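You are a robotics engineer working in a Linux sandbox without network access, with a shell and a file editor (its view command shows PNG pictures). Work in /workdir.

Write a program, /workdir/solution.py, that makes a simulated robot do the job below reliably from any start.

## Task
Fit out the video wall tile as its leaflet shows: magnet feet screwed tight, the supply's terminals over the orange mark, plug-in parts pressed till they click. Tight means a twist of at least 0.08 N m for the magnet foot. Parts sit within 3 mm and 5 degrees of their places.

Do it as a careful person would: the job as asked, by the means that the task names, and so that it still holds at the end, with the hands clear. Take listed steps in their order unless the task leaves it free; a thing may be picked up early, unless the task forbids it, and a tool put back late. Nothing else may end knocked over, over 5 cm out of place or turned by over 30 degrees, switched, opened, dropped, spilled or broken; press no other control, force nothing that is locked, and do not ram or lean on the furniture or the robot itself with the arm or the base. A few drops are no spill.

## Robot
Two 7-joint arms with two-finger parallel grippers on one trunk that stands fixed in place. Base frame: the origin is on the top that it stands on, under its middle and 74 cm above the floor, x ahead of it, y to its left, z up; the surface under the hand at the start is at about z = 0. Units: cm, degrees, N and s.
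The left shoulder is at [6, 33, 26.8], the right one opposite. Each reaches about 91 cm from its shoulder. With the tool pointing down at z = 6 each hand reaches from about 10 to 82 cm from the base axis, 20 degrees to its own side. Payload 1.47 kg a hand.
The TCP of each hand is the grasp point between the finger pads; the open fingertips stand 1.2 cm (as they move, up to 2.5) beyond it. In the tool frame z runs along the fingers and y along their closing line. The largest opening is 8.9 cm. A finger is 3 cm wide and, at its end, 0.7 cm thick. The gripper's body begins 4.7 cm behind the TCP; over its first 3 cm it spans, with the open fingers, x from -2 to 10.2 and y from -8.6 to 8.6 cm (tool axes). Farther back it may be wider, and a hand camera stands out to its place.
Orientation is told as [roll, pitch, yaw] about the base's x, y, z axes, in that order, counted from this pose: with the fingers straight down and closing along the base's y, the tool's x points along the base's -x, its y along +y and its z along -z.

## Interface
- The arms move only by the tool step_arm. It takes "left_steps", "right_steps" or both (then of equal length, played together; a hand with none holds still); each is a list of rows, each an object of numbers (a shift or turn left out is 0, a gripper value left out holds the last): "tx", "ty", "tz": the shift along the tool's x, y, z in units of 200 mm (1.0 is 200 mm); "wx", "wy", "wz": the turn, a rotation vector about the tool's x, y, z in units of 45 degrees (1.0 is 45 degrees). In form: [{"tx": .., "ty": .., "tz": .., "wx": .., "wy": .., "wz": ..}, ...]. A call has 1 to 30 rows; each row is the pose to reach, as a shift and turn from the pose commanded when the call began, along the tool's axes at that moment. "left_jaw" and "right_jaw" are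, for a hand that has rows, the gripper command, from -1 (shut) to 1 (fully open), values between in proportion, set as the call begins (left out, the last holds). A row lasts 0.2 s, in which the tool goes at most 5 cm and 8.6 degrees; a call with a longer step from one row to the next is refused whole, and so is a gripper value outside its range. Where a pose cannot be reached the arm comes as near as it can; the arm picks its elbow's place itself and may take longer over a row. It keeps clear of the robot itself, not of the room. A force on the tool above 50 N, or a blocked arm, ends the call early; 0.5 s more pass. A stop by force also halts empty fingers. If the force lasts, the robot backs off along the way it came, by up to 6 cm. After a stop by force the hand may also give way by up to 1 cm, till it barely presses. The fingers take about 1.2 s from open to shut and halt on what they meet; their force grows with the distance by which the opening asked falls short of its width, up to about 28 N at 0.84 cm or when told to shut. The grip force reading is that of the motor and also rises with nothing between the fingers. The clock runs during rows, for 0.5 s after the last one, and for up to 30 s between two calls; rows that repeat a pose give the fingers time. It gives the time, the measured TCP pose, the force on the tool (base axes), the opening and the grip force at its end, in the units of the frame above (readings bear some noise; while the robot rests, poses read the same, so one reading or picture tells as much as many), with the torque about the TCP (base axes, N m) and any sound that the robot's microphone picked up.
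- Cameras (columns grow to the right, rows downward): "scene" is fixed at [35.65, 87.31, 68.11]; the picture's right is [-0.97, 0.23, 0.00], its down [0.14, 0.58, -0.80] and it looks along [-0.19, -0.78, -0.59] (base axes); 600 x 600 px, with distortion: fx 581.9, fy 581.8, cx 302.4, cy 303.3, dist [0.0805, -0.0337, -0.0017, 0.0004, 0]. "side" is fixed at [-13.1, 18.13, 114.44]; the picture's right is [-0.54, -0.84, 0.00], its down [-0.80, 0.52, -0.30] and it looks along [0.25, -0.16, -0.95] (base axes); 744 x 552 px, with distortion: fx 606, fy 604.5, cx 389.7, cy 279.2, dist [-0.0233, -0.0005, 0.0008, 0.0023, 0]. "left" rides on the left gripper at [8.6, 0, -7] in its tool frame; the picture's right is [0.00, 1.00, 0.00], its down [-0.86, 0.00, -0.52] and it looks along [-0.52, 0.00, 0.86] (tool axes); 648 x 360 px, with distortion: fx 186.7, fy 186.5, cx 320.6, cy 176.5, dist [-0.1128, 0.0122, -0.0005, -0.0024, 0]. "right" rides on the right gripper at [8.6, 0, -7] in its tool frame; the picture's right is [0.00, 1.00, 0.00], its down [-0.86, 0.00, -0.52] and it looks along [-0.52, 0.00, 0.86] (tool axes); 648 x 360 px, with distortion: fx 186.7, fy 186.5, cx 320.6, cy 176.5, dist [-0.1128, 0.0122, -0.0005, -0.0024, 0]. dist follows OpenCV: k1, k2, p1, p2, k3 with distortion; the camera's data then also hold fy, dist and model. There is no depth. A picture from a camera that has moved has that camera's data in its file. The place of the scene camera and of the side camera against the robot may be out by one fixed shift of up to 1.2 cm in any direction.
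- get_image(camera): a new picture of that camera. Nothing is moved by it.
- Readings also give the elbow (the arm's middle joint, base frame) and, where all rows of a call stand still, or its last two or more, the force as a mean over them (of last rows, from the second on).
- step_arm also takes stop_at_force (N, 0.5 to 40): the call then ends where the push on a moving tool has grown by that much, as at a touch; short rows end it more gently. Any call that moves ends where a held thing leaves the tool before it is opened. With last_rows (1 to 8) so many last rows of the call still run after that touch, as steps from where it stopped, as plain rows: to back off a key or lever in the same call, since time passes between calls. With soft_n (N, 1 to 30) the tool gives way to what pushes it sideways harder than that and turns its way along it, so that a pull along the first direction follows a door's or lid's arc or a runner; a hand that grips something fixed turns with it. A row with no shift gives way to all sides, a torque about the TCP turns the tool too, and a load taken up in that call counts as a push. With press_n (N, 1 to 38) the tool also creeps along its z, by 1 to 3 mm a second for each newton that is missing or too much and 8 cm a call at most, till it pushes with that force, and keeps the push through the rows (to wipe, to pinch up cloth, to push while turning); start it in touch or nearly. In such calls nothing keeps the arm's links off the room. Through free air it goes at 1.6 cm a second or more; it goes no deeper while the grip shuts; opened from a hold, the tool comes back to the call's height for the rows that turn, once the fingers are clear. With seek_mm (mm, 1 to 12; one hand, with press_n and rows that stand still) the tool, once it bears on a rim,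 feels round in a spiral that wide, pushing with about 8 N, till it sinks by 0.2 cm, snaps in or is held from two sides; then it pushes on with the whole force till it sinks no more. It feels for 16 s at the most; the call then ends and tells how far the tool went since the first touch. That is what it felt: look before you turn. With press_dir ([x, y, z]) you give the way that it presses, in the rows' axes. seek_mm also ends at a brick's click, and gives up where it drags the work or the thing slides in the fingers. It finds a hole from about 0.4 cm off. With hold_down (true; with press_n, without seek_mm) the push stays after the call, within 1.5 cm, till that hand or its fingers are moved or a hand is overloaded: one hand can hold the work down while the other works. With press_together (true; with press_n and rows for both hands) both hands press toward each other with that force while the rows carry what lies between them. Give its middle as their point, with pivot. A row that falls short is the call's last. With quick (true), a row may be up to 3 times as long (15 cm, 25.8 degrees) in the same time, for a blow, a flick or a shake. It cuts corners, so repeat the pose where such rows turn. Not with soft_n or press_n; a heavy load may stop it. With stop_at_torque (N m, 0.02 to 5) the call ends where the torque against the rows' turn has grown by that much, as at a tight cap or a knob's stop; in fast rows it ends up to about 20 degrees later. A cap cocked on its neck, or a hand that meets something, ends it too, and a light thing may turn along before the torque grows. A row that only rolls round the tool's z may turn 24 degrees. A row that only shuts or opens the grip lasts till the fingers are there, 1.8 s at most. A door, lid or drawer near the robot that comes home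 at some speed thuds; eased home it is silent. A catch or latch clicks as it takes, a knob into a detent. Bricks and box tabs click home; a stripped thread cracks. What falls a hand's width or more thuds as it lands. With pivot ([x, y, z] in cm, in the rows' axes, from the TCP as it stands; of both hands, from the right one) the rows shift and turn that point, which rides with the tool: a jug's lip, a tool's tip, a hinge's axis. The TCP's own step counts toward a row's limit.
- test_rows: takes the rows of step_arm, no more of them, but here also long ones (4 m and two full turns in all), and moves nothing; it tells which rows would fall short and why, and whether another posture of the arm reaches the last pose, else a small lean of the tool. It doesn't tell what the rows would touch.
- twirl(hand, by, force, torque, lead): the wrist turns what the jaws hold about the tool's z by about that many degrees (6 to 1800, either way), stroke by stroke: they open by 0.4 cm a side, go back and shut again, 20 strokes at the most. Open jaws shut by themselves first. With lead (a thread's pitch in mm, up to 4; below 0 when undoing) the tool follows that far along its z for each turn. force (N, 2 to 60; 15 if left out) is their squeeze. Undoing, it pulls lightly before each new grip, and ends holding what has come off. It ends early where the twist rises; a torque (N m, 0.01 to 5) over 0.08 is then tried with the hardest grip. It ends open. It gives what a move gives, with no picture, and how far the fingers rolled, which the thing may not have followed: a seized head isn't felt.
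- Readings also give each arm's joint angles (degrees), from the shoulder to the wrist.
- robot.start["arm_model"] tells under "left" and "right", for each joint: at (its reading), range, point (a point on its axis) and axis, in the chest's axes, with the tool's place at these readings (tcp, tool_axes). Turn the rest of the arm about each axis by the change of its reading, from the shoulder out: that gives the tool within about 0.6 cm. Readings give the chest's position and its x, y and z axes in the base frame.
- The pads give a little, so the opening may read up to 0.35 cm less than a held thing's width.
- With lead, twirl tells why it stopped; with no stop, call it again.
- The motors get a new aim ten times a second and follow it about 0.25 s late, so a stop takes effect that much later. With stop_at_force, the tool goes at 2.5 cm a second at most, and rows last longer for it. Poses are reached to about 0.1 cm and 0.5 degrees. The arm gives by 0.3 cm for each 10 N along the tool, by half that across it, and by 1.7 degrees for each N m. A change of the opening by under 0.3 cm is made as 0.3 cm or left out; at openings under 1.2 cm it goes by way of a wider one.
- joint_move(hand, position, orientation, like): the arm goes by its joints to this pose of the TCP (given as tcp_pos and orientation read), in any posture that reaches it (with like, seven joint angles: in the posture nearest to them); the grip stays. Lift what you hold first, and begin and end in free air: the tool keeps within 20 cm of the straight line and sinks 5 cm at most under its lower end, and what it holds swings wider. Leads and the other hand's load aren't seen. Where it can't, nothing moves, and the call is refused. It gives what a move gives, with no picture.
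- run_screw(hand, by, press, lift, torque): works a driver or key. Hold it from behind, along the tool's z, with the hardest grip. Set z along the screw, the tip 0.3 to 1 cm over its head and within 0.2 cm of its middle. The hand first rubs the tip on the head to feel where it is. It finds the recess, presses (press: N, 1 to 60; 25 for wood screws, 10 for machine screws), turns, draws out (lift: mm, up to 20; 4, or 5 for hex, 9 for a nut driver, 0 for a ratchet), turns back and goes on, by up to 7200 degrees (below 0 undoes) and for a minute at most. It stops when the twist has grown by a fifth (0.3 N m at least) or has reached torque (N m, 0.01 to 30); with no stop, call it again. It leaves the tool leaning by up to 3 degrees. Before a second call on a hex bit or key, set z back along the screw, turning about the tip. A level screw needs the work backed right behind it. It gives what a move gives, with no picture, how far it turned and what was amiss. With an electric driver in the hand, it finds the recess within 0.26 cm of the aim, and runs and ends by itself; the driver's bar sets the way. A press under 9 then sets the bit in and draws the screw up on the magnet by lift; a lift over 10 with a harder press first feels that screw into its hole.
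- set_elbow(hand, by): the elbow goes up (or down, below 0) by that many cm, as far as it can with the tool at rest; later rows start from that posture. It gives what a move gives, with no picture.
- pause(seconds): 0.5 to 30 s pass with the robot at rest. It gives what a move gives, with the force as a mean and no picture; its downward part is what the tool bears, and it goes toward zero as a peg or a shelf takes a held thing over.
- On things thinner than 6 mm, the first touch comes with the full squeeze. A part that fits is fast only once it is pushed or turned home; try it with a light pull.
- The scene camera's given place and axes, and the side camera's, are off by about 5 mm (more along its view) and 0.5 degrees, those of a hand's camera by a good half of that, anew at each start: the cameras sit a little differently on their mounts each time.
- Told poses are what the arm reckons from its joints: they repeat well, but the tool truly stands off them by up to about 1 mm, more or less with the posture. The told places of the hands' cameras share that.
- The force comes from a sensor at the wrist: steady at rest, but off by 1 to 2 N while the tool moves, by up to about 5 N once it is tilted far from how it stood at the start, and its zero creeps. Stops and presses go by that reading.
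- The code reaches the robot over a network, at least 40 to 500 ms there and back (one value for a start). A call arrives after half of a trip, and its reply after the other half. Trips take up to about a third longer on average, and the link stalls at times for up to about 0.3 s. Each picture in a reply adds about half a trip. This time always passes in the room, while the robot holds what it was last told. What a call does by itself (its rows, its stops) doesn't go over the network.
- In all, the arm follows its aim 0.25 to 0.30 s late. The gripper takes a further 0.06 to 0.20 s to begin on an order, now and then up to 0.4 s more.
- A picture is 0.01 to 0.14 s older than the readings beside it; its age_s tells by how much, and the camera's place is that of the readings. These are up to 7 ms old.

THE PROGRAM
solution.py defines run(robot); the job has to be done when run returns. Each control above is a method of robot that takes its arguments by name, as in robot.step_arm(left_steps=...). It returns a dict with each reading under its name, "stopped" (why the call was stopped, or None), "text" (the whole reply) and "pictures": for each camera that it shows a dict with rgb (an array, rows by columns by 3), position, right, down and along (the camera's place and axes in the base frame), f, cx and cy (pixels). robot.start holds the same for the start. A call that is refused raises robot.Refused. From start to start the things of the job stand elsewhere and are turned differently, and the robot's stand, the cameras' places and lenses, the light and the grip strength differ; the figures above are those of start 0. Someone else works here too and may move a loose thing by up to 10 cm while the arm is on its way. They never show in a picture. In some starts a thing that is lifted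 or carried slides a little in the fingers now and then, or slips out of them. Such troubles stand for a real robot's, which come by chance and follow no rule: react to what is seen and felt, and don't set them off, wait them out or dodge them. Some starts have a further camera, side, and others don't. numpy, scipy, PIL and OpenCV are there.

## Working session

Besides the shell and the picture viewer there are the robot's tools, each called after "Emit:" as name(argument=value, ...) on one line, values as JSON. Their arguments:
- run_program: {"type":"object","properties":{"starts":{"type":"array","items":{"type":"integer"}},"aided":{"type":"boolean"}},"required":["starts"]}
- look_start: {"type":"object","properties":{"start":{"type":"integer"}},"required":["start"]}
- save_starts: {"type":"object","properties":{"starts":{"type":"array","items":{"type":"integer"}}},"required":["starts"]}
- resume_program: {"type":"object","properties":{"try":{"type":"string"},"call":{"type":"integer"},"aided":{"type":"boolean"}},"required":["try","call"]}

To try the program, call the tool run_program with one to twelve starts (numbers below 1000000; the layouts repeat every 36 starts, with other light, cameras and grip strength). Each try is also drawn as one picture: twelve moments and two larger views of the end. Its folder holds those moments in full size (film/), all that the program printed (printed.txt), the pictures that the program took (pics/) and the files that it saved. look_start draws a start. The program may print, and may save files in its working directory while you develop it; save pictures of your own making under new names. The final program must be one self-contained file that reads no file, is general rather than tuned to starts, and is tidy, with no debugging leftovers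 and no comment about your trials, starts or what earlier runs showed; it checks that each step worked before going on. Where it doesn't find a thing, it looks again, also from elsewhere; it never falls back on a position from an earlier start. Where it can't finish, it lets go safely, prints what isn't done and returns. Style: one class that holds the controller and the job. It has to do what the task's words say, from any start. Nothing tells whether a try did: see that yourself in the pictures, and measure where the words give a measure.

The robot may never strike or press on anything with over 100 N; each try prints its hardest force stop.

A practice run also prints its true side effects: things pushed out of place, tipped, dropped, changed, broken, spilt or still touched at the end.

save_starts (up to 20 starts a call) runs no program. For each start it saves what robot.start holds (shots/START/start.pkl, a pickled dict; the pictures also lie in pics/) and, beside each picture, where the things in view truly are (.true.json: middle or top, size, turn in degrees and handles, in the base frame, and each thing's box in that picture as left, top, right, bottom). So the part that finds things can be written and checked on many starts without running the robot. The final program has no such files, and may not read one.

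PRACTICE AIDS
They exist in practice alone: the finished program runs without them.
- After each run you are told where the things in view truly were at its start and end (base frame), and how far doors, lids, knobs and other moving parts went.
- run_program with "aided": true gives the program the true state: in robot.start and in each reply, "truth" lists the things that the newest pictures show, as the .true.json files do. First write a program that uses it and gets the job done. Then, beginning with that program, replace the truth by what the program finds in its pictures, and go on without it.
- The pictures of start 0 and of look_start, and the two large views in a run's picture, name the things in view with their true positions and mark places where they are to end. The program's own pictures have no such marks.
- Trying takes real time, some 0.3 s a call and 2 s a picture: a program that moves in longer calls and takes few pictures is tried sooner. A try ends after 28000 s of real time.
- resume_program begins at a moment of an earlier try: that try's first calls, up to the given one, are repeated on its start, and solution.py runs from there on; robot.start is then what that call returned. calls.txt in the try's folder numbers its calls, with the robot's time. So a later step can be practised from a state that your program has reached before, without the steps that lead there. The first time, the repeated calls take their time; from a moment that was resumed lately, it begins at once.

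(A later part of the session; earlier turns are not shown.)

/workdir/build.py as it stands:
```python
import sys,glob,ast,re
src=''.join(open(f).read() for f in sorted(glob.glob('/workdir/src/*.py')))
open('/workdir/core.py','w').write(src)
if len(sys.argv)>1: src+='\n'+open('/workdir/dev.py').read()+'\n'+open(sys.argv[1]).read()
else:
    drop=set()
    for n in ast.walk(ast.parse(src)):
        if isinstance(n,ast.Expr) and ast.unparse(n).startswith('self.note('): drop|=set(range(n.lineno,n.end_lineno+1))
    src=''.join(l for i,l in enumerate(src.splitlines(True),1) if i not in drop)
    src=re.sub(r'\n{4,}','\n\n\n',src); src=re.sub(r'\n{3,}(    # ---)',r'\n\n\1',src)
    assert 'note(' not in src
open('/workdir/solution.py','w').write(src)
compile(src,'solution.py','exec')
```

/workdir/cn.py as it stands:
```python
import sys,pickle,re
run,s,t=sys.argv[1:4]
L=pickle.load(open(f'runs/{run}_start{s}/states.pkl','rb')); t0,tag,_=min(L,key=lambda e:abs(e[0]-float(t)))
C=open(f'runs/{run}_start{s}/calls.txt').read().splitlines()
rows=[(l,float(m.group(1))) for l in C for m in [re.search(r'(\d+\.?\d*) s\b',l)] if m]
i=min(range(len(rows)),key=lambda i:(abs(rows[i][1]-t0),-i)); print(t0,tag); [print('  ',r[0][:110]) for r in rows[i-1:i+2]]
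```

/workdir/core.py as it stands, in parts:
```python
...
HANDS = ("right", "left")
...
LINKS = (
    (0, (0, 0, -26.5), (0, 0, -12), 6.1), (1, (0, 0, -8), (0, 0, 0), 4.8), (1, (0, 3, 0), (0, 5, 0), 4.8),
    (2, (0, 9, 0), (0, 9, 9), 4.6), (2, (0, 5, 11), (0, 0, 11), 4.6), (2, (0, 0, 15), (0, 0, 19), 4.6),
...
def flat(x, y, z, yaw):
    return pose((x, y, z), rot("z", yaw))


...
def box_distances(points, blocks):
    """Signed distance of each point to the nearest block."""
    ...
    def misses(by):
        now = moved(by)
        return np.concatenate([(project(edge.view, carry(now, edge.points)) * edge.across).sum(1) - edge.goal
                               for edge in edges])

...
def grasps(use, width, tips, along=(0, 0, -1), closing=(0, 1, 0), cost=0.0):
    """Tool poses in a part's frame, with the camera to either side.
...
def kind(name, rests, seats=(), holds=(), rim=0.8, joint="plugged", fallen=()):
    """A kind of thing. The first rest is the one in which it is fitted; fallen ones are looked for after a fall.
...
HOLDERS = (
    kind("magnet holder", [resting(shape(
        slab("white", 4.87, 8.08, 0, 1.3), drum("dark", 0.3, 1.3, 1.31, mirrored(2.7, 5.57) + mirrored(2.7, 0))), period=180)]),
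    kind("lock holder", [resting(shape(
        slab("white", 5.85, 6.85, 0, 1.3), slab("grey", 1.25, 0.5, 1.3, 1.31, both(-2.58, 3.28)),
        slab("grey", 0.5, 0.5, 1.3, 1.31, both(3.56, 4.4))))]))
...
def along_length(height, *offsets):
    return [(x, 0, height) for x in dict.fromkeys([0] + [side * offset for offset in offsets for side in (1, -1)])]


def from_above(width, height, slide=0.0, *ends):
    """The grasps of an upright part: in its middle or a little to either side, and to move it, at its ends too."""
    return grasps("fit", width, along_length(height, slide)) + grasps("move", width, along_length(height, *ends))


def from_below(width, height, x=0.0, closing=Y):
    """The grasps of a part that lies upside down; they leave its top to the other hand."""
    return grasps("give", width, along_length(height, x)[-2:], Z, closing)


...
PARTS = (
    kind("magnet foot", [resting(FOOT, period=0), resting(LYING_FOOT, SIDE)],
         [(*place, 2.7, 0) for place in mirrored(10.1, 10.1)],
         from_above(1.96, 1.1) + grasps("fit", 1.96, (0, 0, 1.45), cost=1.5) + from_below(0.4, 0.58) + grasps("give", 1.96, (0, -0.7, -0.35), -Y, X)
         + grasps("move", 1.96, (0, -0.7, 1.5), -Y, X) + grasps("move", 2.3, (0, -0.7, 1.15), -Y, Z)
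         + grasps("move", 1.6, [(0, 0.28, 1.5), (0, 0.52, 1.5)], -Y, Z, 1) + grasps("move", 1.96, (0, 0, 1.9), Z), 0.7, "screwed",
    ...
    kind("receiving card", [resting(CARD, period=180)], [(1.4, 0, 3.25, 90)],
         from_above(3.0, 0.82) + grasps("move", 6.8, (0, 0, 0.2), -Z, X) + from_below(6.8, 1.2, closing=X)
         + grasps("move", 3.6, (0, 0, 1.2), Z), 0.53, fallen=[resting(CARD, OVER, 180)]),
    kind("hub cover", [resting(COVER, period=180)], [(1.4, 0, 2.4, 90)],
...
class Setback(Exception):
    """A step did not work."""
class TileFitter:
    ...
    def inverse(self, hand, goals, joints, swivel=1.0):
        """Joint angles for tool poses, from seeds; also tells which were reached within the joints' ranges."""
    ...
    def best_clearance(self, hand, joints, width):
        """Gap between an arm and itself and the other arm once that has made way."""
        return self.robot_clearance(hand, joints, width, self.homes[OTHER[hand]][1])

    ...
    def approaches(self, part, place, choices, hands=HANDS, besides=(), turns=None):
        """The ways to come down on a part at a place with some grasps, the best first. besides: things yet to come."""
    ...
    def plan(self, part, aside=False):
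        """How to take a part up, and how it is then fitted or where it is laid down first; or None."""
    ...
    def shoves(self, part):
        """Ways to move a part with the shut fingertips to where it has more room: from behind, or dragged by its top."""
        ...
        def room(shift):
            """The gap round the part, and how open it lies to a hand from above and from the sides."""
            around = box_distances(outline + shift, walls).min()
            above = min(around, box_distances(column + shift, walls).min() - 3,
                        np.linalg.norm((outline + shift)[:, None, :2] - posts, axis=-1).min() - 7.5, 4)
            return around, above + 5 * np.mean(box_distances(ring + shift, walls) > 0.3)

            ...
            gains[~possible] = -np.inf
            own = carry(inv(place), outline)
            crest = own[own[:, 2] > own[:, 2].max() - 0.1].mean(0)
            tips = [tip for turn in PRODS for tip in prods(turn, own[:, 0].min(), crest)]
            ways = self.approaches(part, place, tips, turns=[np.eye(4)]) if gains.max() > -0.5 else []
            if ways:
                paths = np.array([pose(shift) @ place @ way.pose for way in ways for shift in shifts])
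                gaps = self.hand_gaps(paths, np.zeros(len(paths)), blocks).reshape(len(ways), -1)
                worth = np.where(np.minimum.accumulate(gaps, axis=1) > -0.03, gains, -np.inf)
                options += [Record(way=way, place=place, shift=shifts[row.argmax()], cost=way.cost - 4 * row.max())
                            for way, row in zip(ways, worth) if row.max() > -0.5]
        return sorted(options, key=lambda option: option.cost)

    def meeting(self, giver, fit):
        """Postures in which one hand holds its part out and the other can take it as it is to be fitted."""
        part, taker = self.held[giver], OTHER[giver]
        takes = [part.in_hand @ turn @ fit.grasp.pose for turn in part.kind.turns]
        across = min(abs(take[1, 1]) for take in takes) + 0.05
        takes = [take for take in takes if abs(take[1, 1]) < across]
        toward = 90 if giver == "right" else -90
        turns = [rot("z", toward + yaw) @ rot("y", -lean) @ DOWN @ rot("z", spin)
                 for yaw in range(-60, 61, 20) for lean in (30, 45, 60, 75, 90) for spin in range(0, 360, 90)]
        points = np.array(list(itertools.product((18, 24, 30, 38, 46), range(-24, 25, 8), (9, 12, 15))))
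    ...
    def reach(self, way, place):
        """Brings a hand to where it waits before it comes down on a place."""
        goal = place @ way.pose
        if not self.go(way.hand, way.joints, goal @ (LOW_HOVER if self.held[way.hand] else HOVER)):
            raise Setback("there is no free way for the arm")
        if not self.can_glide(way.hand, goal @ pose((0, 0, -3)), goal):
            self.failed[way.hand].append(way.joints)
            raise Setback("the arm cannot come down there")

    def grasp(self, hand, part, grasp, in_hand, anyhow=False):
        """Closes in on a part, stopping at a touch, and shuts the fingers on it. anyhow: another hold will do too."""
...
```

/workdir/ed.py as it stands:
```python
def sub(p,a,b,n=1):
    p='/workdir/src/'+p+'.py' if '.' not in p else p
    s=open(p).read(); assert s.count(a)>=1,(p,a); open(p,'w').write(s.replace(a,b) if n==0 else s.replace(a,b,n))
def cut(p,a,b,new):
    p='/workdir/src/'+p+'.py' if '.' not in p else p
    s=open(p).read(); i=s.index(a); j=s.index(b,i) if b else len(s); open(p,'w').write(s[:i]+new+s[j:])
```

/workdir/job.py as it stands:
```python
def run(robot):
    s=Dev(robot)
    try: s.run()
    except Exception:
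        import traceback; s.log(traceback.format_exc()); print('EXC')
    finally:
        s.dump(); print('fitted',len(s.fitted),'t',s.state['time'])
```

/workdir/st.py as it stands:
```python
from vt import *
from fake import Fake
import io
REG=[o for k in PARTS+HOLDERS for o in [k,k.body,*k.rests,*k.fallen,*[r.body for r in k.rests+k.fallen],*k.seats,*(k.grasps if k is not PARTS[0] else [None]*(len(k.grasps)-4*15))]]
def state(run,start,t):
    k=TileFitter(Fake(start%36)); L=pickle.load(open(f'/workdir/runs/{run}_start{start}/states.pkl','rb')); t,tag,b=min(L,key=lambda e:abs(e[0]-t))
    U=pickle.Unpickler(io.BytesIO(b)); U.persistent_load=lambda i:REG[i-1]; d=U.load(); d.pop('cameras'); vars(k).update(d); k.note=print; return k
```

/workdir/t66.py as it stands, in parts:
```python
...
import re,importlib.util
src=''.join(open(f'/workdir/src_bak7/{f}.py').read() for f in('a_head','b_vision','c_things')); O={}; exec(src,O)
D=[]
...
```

```bash
cd /workdir; cp -r src src_bak10; python3 - <<'E'
from core import *
n=[len(k.grasps)-(60 if k is PARTS[0] else 0) for k in PARTS+HOLDERS]; print(n)
for f in ('dev.py','st.py'):
    s=open(f).read()
    a=s.index('REG=['); b=s.index('\n',a)
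    s=s[:a]+f"REG=[o for k,n in zip(PARTS+HOLDERS,{n}) for o in [k,k.body,*k.rests,*k.fallen,*[r.body for r in k.rests+k.fallen],*k.seats,*[None]*n]]"+s[b:]
    open(f,'w').write(s)
E
cat > e7.py <<'E'
from ed import *
sub('c_things','''from_above(3.0, 0.82) + grasps("move", 6.8, (0, 0, 0.2), -Z, X) + from_below(6.8, 1.2, closing=X)
         + grasps("move", 3.6, (0, 0, 1.2), Z), 0.53,''','''from_above(3.0, 0.82) + grasps("move", 6.8, (0, 0, 0.2), -Z, X) + from_below(6.8, 1.2, closing=X)
         + grasps("move", 3.6, along_length(0.2, 2.4)[1:], cost=0.5) + grasps("move", 3.6, (0, 0, 1.2), Z), 0.53,''')
sub('j_hand','''            self.failed[way.hand].append(way.joints)
            raise Setback("the arm cannot come down there")''','''            self.failed[way.hand].append(way.joints)
            self.misses.append(goal)
            raise Setback("the arm cannot come down there")''')
sub('a_head','''    (0, (0, 0, -26.5), (0, 0, -12), 6.1), (1,''','''    (0, (0, 0, -26.5), (0, 0, -12), 6.1), (0, (1.5, 0, -24), (1.5, 0, -14), 5.2), (1,''')
sub('i_plan','''                worth = np.where(np.minimum.accumulate(gaps, axis=1) > -0.03, gains, -np.inf)
                options += [Record(way=way, place=place, shift=shifts[row.argmax()], cost=way.cost - 4 * row.max())
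                            for way, row in zip(ways, worth) if row.max() > -0.5]
        return sorted(options, key=lambda option: option.cost)
''','''                worth = np.where(np.minimum.accumulate(gaps, axis=1) > -0.03, gains, -np.inf)
                costs = np.array([way.cost for way in ways]) - 4 * worth.max(1)
                for rank in np.argsort(costs)[:min(12, np.isfinite(costs).sum())]:
                    way, row = ways[rank], worth[rank]
                    row[~self.can_sweep(way, paths.reshape(len(ways), -1, 4, 4)[rank])] = -np.inf
                    options.append(Record(way=way, place=place, shift=shifts[row.argmax()], cost=way.cost - 4 * row.max()))
        return sorted((option for option in options if option.cost < option.way.cost + 2), key=lambda option: option.cost)

    def can_sweep(self, way, tools):
        """For each of a row of poses, whether the shut hand gets that far."""
        joints, reached = self.inverse(way.hand, tools, [way.joints] * len(tools))
        own = self.best_clearance(way.hand, joints, 0)
        return np.logical_and.accumulate(reached & (own > min(own[0], 1.5) - 0.05) & (np.abs(joints - joints[0]).max(1) < 60))
''')
sub('i_plan','''            around = box_distances(outline + shift, walls).min()
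            above = min(around, box_distances(column + shift, walls).min() - 3,
                        np.linalg.norm((outline + shift)[:, None, :2] - posts, axis=-1).min() - 7.5, 4)
''','''            from_posts = np.linalg.norm((outline + shift)[:, None, :2] - posts, axis=-1).min()
            around = min(box_distances(outline + shift, walls).min(), from_posts - 6.5)
            above = min(around, box_distances(column + shift, walls).min() - 3, from_posts - 7.5, 4)
''')
E
python3 e7.py; python3 build.py job.py; cat > t80.py <<'E'
from st import *
import time
k=state('072',165,1111)
k.failed={h:[] for h in HANDS}; k.setbacks=0
p=max([t for t in k.loose if t.kind.name=='receiving card'],key=lambda t:t.like)
for yaw in (25,0,45,70,90):
  p.place=flat(16.4 if yaw<50 else 15.5,-34.28,0,yaw); print('yaw',yaw)
  for h in HANDS:
    W=k.approaches(p,p.place,p.kind.grasps,[h])
    for w in W[:3:2]:
        T=p.place@w.pose; low=k.inverse(h,T,[w.joints])[0]
        print('  ',h,w.grasp.use,w.grasp.width,round(w.cost,1),T[:3,3],'z',T[:3,2],w.joints.round(),k.best_clearance(h,np.vstack([low,w.joints]),w.opening))
  P=k.plan(p); print(' plan',P and (P.way.hand,P.way.grasp.width,round(P.cost,1),P.relay is not None and P.relay[:3,3]))
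  t=time.time(); O=k.shoves(p)
  for o in O[:3]:
    T=o.place@o.way.pose; low=k.inverse(o.way.hand,T,[o.way.joints])[0]
    print('  shove',o.way.hand,o.way.grasp.use,o.shift,round(o.cost,1),round(o.way.cost,1),T[:3,3],T[:3,2],k.best_clearance(o.way.hand,low,0))
  print(time.time()-t)
E
export OMP_NUM_THREADS=1 OPENBLAS_NUM_THREADS=1; python3 t80.py
```

```text
[128, 160, 94, 104, 168, 66, 66, 128, 94, 190, 0, 0]
yaw 25
   right move 3.6 4.1 [ 19.09 -33.03   3.06] z [-0.51 -0.24 -0.83] [ 12. -15.   1. 161.  -7.  68.  -7.] [1.73 5.01]
   right move 3.6 4.7 [ 18.59 -33.26   3.03] z [-0.35 -0.17 -0.92] [ 118.  -60.  -85.  154.  129.  -77. -123.] [1.45 3.69]
   left move 3.6 2.7 [ 18.59 -33.26   3.03] z [-0.35 -0.17 -0.92] [71. 47. -0. 75. 27. 59. 81.] [1.45 3.69]
   left move 3.6 3.3 [ 19.09 -33.03   3.06] z [-0.51 -0.24 -0.83] [66. 48. -1. 75. 40. 62. 70.] [1.73 5.01]
 plan ('left', 3.6, np.float64(8.5), array([ 36., -20.,   0.]))
  shove right push [ -0. -10.   0.] -11.2 5.0 [ 18.4  -29.18   2.83] [-0.71  0.   -0.71] [2.61]
  shove right push [ -0. -10.   0.] -11.2 5.0 [ 18.4  -29.18   2.83] [-0.71  0.   -0.71] [2.61]
  shove right push [ -0. -10.   0.] -10.8 5.3 [ 18.4  -29.18   3.23] [-0.71  0.   -0.71] [2.56]
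11.835651636123657
yaw 0
   right move 3.6 3.9 [ 19.37 -34.28   3.06] z [-0.56 -0.   -0.83] [ -3. -13.   0. 159.  -1.  69.  -2.] [3.   6.32]
   right move 3.6 4.4 [ 19.37 -34.28   3.06] z [-0.56  0.   -0.83] [ -3. -13.   0. 159.  -1.  69.  -2.] [3.   6.32]
   left move 3.6 4.7 [ 18.82 -34.28   3.03] z [-0.39 -0.   -0.92] [70. 68.  0. 36. 21. 85. 66.] [2.57 4.98]
   left move 3.0 5.9 [ 16.44 -34.28   3.7 ] z [-0.39 -0.   -0.92] [72. 62.  0. 44. 22. 81. 67.] [0.24 2.53]
 plan ('right', 3.6, np.float64(10.1), array([ 8., 14.,  0.]))
  shove right push [ -0. -10.   0.] -10.2 5.5 [ 18.4  -30.45   2.83] [-0.71  0.   -0.71] [2.34]
  shove right push [ -0. -10.   0.] -10.2 5.5 [ 18.4  -30.45   2.83] [-0.71  0.   -0.71] [2.34]
  shove right push [ -0. -10.   0.] -9.8 5.9 [ 18.4  -30.45   3.23] [-0.71  0.   -0.71] [2.3]
12.49155306816101
yaw 45
   right move 3.6 5.5 [ 18.5  -32.18   3.06] z [-0.4  -0.4  -0.83] [ 25. -19.   2. 164. -10.  68. -12.] [0.69 3.62]
   right move 3.6 6.3 [ 18.11 -32.57   3.03] z [-0.28 -0.28 -0.92] [ 128.  -56.  -84.  157.  129.  -75. -131.] [0.46 2.41]
   left move 3.6 4.2 [ 18.11 -32.57   3.03] z [-0.28 -0.28 -0.92] [73. 38. -1. 91. 31. 44. 97.] [0.46 2.41]
   left move 3.6 4.6 [ 18.88 -31.8    2.98] z [-0.5  -0.5  -0.71] [  66.   38.   -1.   99.   66.   48. -118.] [1.   4.84]
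 plan ('left', 3.6, np.float64(9.9), array([ 36., -20.,   0.]))
  shove right push [-0. -8.  0.] -11.0 4.7 [ 18.4  -28.57   2.83] [-0.71  0.   -0.71] [2.79]
  shove right push [-0. -8.  0.] -11.0 4.7 [ 18.4  -28.57   2.83] [-0.71  0.   -0.71] [2.79]
  shove right push [-0. -8.  0.] -10.6 5.1 [ 18.4  -28.57   3.23] [-0.71  0.   -0.71] [2.75]
14.392166376113892
yaw 70
 plan None
  shove right drag [5. 0. 0.] 0.3 15.6 [ 15.5  -35.58   3.68] [ 0.    0.71 -0.71] [-0.08]
  shove left drag [ 3.46 -2.    0.  ] 0.5 15.8 [ 16.15 -33.15   3.68] [-0.35 -0.61 -0.71] [-0.12]
  shove left drag [ 3.46 -2.    0.  ] 0.6 15.9 [ 16.35 -32.81   3.68] [-0.35 -0.61 -0.71] [0.02]
6.747895956039429
yaw 90
 plan None
  shove right drag [4. 0. 0.] 0.5 15.6 [ 15.5  -35.58   3.68] [ 0.    0.71 -0.71] [-0.08]
  shove right drag [4. 0. 0.] 0.8 15.9 [ 15.5  -35.18   3.68] [ 0.    0.71 -0.71] [-0.13]
  shove left drag [ 4.33 -2.5   0.  ] 0.8 15.8 [ 16.15 -33.15   3.68] [-0.35 -0.61 -0.71] [-0.12]
12.878214359283447
```

```bash
cd /workdir; cat job2.py; python3 cn.py 072 165 1079; cat src/k_fit.py
```

```text
CASES=[('066_start9',1329,0),('066_start13',879,0),('066_start1',499,0)]
def run(robot):
    s=Dev(robot); name,t,i=min(CASES,key=lambda c:abs(c[1]-s.state['time'])); s.restore(name,t); made=PARTS[i]; n=len(s.fitted)
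    s.failed={h:[] for h in HANDS}; s.misses=[]; s.slipped_at=None
    try:
        s.persist(s.advance,made,lambda _:len(s.fitted)>n,12)
    except Exception:
        import traceback; s.log(traceback.format_exc()); print('EXC')
    s.dump()
1079.0 advance
   284 1077.2 s step_arm
   285 1079.0 s step_arm
   286 1081.2 s joint_move

    # ------------------------------------------------------------------ fitting

    def nudge(self, hand, shift):
        """Shifts the pose that a hand is told to keep; under load the hand itself goes less far."""
        step = np.array(shift) @ self.tool(hand)[:3, :3] / 20
        return self.call("step_arm", **{hand + "_steps": [dict(zip(("tx", "ty", "tz"), map(float, step)))]})

    def touch(self, hand, goal, high, low):
        """Feels downward from one height over a tool pose to another; gives where from that pose the tool stopped."""
        under = goal[2, 3] + high - self.tool(hand)[2, 3]
        if under > 0:
            self.nudge(hand, (0, 0, under + 0.2))
        self.glide(hand, pose((0, 0, high + 0.15)) @ goal, 1, **({"stop_at_force": 8} if under < -1 else {}))
        if not self.state["stopped"]:
            self.glide(hand, pose((0, 0, high)) @ goal, 1)
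            self.unloaded = self.force(hand)
            self.glide(hand, pose((0, 0, low)) @ goal, 0.1, stop_at_force=3)
        return self.tool(hand)[:3, 3] - goal[:3, 3]

    def push(self, hand, most, lowest=0.0, firm=0.8):
        """Pushes down ever harder till something clicks or the tool is down at a height.

        The tool gives way to the sides, and is drawn back to where it began the more the firmer it is to be.
        """
        start = self.tool(hand)[:3, 3]
        for _ in range(int(most / 1.5)):
            felt, place = self.force(hand) - self.unloaded, self.tool(hand)[:3, 3]
            if self.clicked() or felt[2] > most - 1 or place[2] < lowest:
                break
            aside = 0.022 * felt + firm * (start - place)
            if self.nudge(hand, (*aside[:2], -np.clip(0.03 * (most - felt[2]), 0.05, 0.2)))["stopped"]:
                break
        self.note("push", felt, self.sounds, self.tool(hand)[2, 3] - lowest, (place - start)[:2], _) if most > 15 else None

    def clicked(self):
        return "snap" in self.sounds

    def ease_off(self, hand):
        self.nudge(hand, (self.force(hand) - self.unloaded) * (0.015, 0.015, 0.035))

    def sight(self, hand, seat):
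        """Measures the held part and its socket in one picture.

        Gives the tool's pose with the part on its seat, and the line of sight, along which the picture tells little.
        """
        part, view = self.held[hand], self.see(hand)
        held = view.tool @ part.in_hand
        ray = unit(carry(held, part.body.middle) - view.camera[:3, 3])
        across = axes(np.cross(view.tool[:3, 1], ray), ray)
        (place, level_fit), (turned, turned_fit) = (
            align(part.body, held, [view], (0.15, 0.02, 0, 0, turn, 0), across, (6, 4, 3, 2, 1.5)) for turn in (0, 4))
        self.note("in hand", ((carry(place, part.body.middle) - carry(held, part.body.middle)) @ across)[:2],
                  Rotation.from_matrix(turned[:3, :3] @ held[:3, :3].T).as_rotvec(degrees=True) @ across[:, 1], level_fit, turned_fit)
        if gap(turned, held)[1] > 11 + self.setbacks and turned_fit > level_fit:
            part.in_hand, part.centred = inv(view.tool) @ turned, False
            raise Setback("it has turned in the fingers")
        part.in_hand = inv(view.tool) @ place
        view.screens += [(thing.body, thing.place) for thing in self.fitted] + [(part.body, place)]
        tile = align(TILE, self.tile, [view], (0.15, 0.15, 0.05, 0.1, 0.1, 0.3))[0]
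        socket = around(TILE, seat[:3, 3], part.body.radius + 1.8)
        tile = align(socket, tile, [view], (0.1, 0.1, 0, 0, 0, 0), reaches=(3, 2, 1.5))[0]
        spot = pose((tile @ seat)[:3, 3], (self.tile @ seat)[:3, :3])
        return min(spot @ part.kind.turns @ inv(part.in_hand), key=lambda tool: gap(tool, view.tool)[1]), ray

    def enter(self, hand, seat, seated, ray):
        """Touches the socket's rim to learn how low the part hangs, then probes till it sinks in or the socket yields."""
        made = self.held[hand].kind
        lower = self.touch(hand, seated @ pose((0, 0.45, 0)), made.rim + 0.9, made.rim - 0.6)[2] - made.rim
        self.note("rim", lower)
        if abs(lower) > 0.6 and not self.clicked():
            if lower > 0 and len(self.free_seats(made)) > 1:
                self.loose += [thing for thing in self.in_seats(made) if thing.seat is seat]
            raise Setback("it does not meet its socket")
        seated = pose(lower * ray / ray[2]) @ seated
        spots = np.array(list(itertools.product(np.arange(-20, 21) / 50, np.arange(-12, 13) / 50, [0])))
        chances = np.exp(-np.linalg.norm(spots / (0.12, 0.07, 1), axis=1))
        spots = spots @ axes(np.cross(seated[:3, 1], Z), Z).T
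        depth = 0.15 if made.joint == "screwed" else 0.3
        for _ in range(14):
            if self.clicked():
                return self.tool(hand)
            aim = spots[chances.argmax()]
            touched = self.touch(hand, pose(aim) @ seated, made.rim + 0.3, -0.1)[2]
            if touched > made.rim + 0.35 and not self.clicked():
                raise Setback("it has slid in the fingers")
            if made.joint != "screwed" and touched > made.rim - depth:
                self.push(hand, 11, firm=0)
            reached = self.tool(hand)[:3, 3] - seated[:3, 3]
            self.note("probe", aim @ seated[:3, :2], reached @ seated[:3, :2], made.rim - touched, made.rim - reached[2])
            if reached[2] < made.rim - depth or touched - reached[2] > 0.1:
                return pose(reached * (1, 1, 0)) @ seated
            self.ease_off(hand)
            for tried, width in ((reached, 0.08), (aim, 0.03)):
                chances *= 1 - 0.97 * np.exp(-(np.linalg.norm((spots - tried)[:, :2], axis=1) / width) ** 4)
        raise Setback("it does not go into its socket")

    def screw(self, hand):
        """Turns a foot till it is tight; tells whether it is, and whether it went in all the way in this go."""
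        part, self.held[hand], start, turned = self.held[hand], None, self.tool(hand), 0
        flipped, elbow = abs(self.joints(hand)[4]) > 90, self.state[hand + "_elbow"][2]
        while True:
            reply = self.call("twirl", hand=hand, by=330 if flipped else 750, force=15, torque=0.12, lead=0.7)
            rolled, reason = reply.get("fingers rolled", 0), reply["stopped"] or ""
            turned += rolled
            self.note("twirl", rolled, reason, self.joints(hand).round(), self.state[hand + "_elbow"][2], self.tool(hand)[:3, 3] - start[:3, 3]) if flipped else None
            if reason and "no room" not in reason or rolled < 30 or turned > 3500:
                break
            if flipped:
                # The strokes raise the elbow till the wrist has no room left.
                self.call("set_elbow", hand=hand, by=elbow - self.state[hand + "_elbow"][2])
                self.note("elbow", self.joints(hand).round(), self.state[hand + "_elbow"][2], self.tool(hand)[:3, 3] - start[:3, 3], self.state["stopped"], self.force(hand))
            self.glide(hand, pose(start[:3, 3] - (0, 0, 0.07 * min(turned / 360, 6)), self.tool(hand)[:3, :3]), 0.2)
        self.note("turned", turned, reply["stopped"], self.sounds)
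        self.held[hand], part.tight = part, "twist" in reason
        return part.tight and turned > 1500

    def drive(self, hand, seat, seated, opening):
        """Screws or pushes a part into the socket that it has entered and lets go; tells whether it is surely fast."""
        part = self.held[hand]
        if part.kind.joint == "screwed":
            fast = part.centred and self.screw(hand)
        else:
            self.push(hand, 38 if part.kind.joint == "plugged" else 24, seated[2, 3] - 0.15)
            fast = self.clicked()
            self.ease_off(hand)
        self.note("at", self.tool(hand)[:3, 3] - seated[:3, 3])
        part.closing = self.tool(hand)[:3, 1]
        self.let_go(hand, self.tile @ seat, opening)
        return fast

    def press_home(self, part):
        """Feels with the shut fingertips how far a part stands above its seat, and presses on it if it does.

        Gives the height that is left: 0 once the part is home, None if it is not in its socket.
        """
        top, height = 9 - cast(part.body, (0, 0, 9), np.array([(0, 0, 8)]))[1][0], None
        for may_press in (part.kind.joint != "screwed", True, False):
            way = min(self.approaches(part, part.place, grasps("press", 0, (0, 0, top - 0.15))), default=None,
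                      key=lambda way: way.cost + max(85 - way.joints[3], 0) / 10 + 4 * self.failures_near(way.hand, way.joints)
                      + np.abs(way.joints - self.joints(way.hand)).max() / 60)
            if way is None:
                break
            hand, home = way.hand, part.place @ way.pose
            self.set_jaws(hand, 0)
            self.reach(way, part.place)
            height = self.touch(hand, home, part.kind.rim + 0.6, -0.4)[2]
            self.note("top", hand, height)
            proud = 0.17 < height < part.kind.rim + 0.3
            if proud and may_press:
                self.push(hand, 46 if part.kind.joint == "plugged" else 25, home[2, 3] - 0.3)
                self.ease_off(hand)
            self.glide(hand, home @ HOVER, 1.5)
            if abs(height) <= 0.17 or self.clicked():
                return 0
            if not (proud and may_press):
                return height if proud else None
            self.failed[hand].append(way.joints)
        return height

    def secure(self, part, seat):
        """Brings home a part that stands in a seat: by its top, or with a fresh grip across the last, which rights it.

        If neither helps, the part is taken out again.
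        """
        for last in (False, False, True):
            height = self.press_home(part)
            if height == 0 and getattr(part, "tight", part.kind.joint != "screwed"):
                return
            self.upset.append(part.kind.name)
            ways = self.approaches(part, part.place, [grasp for grasp in part.kind.grasps if grasp.use == "fit"])
            if height is None or not ways:
                raise Setback("it is not in its seat")
            way = min(ways, key=lambda way: way.cost + 8 * abs((part.place @ way.pose)[:3, 1] @ getattr(part, "closing", Z)))
            self.set_jaws(way.hand, way.opening)
            self.reach(way, part.place)
            seated, part.place = part.place @ way.pose, pose((0, 0, height)) @ part.place
            self.grasp(way.hand, part, way.grasp, inv(way.pose))
            if last:
                self.lift(way.hand)
                raise Setback("it does not go home")
            if self.drive(way.hand, seat, seated, way.opening):
                return

    def insert(self, hand):
        """Brings a held part into the mouth of a socket.

        Gives the seat, the tool's pose with the part on it, and an opening that there is room for.
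        """
        made, there = self.held[hand].kind, blocks_of(thing for thing in self.loose if thing.like > 0.6)
        options = [(way.cost + 20 * (box_distances(carry(self.tile @ seat, made.body.middle), there) < 0.3), seat, way)
                   for seat in self.free_seats(made) for way in self.ways_down(hand, self.tile @ seat)]
        if not options:
            raise Setback("it cannot be fitted as it is held")
        _, seat, way = min(options, key=lambda option: option[0])
        self.reach(way, self.tile @ seat)
        self.failed[hand].append(way.joints)
        self.glide(hand, pose((0, 0, 3.5)) @ self.tile @ seat @ way.pose)
        self.sounds = ""
        seated = self.enter(hand, seat, *self.sight(hand, seat))
        self.failed[hand].pop()
        return seat, seated, way.opening

    def install(self, hand):
        """Sets a held part into a seat and makes sure that it is fast there. A well-held foot is tried several times."""
        part = self.held[hand]
        for again in (part.kind.joint == "screwed",) * 3 + (False,):
            try:
                seat, seated, opening = self.insert(hand)
                break
            except Setback as setback:
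                if not (again and self.held[hand] and part.centred):
                    raise
                self.log(f"{part.kind.name}: {setback}")
                self.back_off(hand)
        if not self.drive(hand, seat, seated, opening):
            self.secure(part, seat)
        self.tick_off(part, seat)
```

```bash
cd /workdir; python3 build.py job.py
```

```text
(no output)
```

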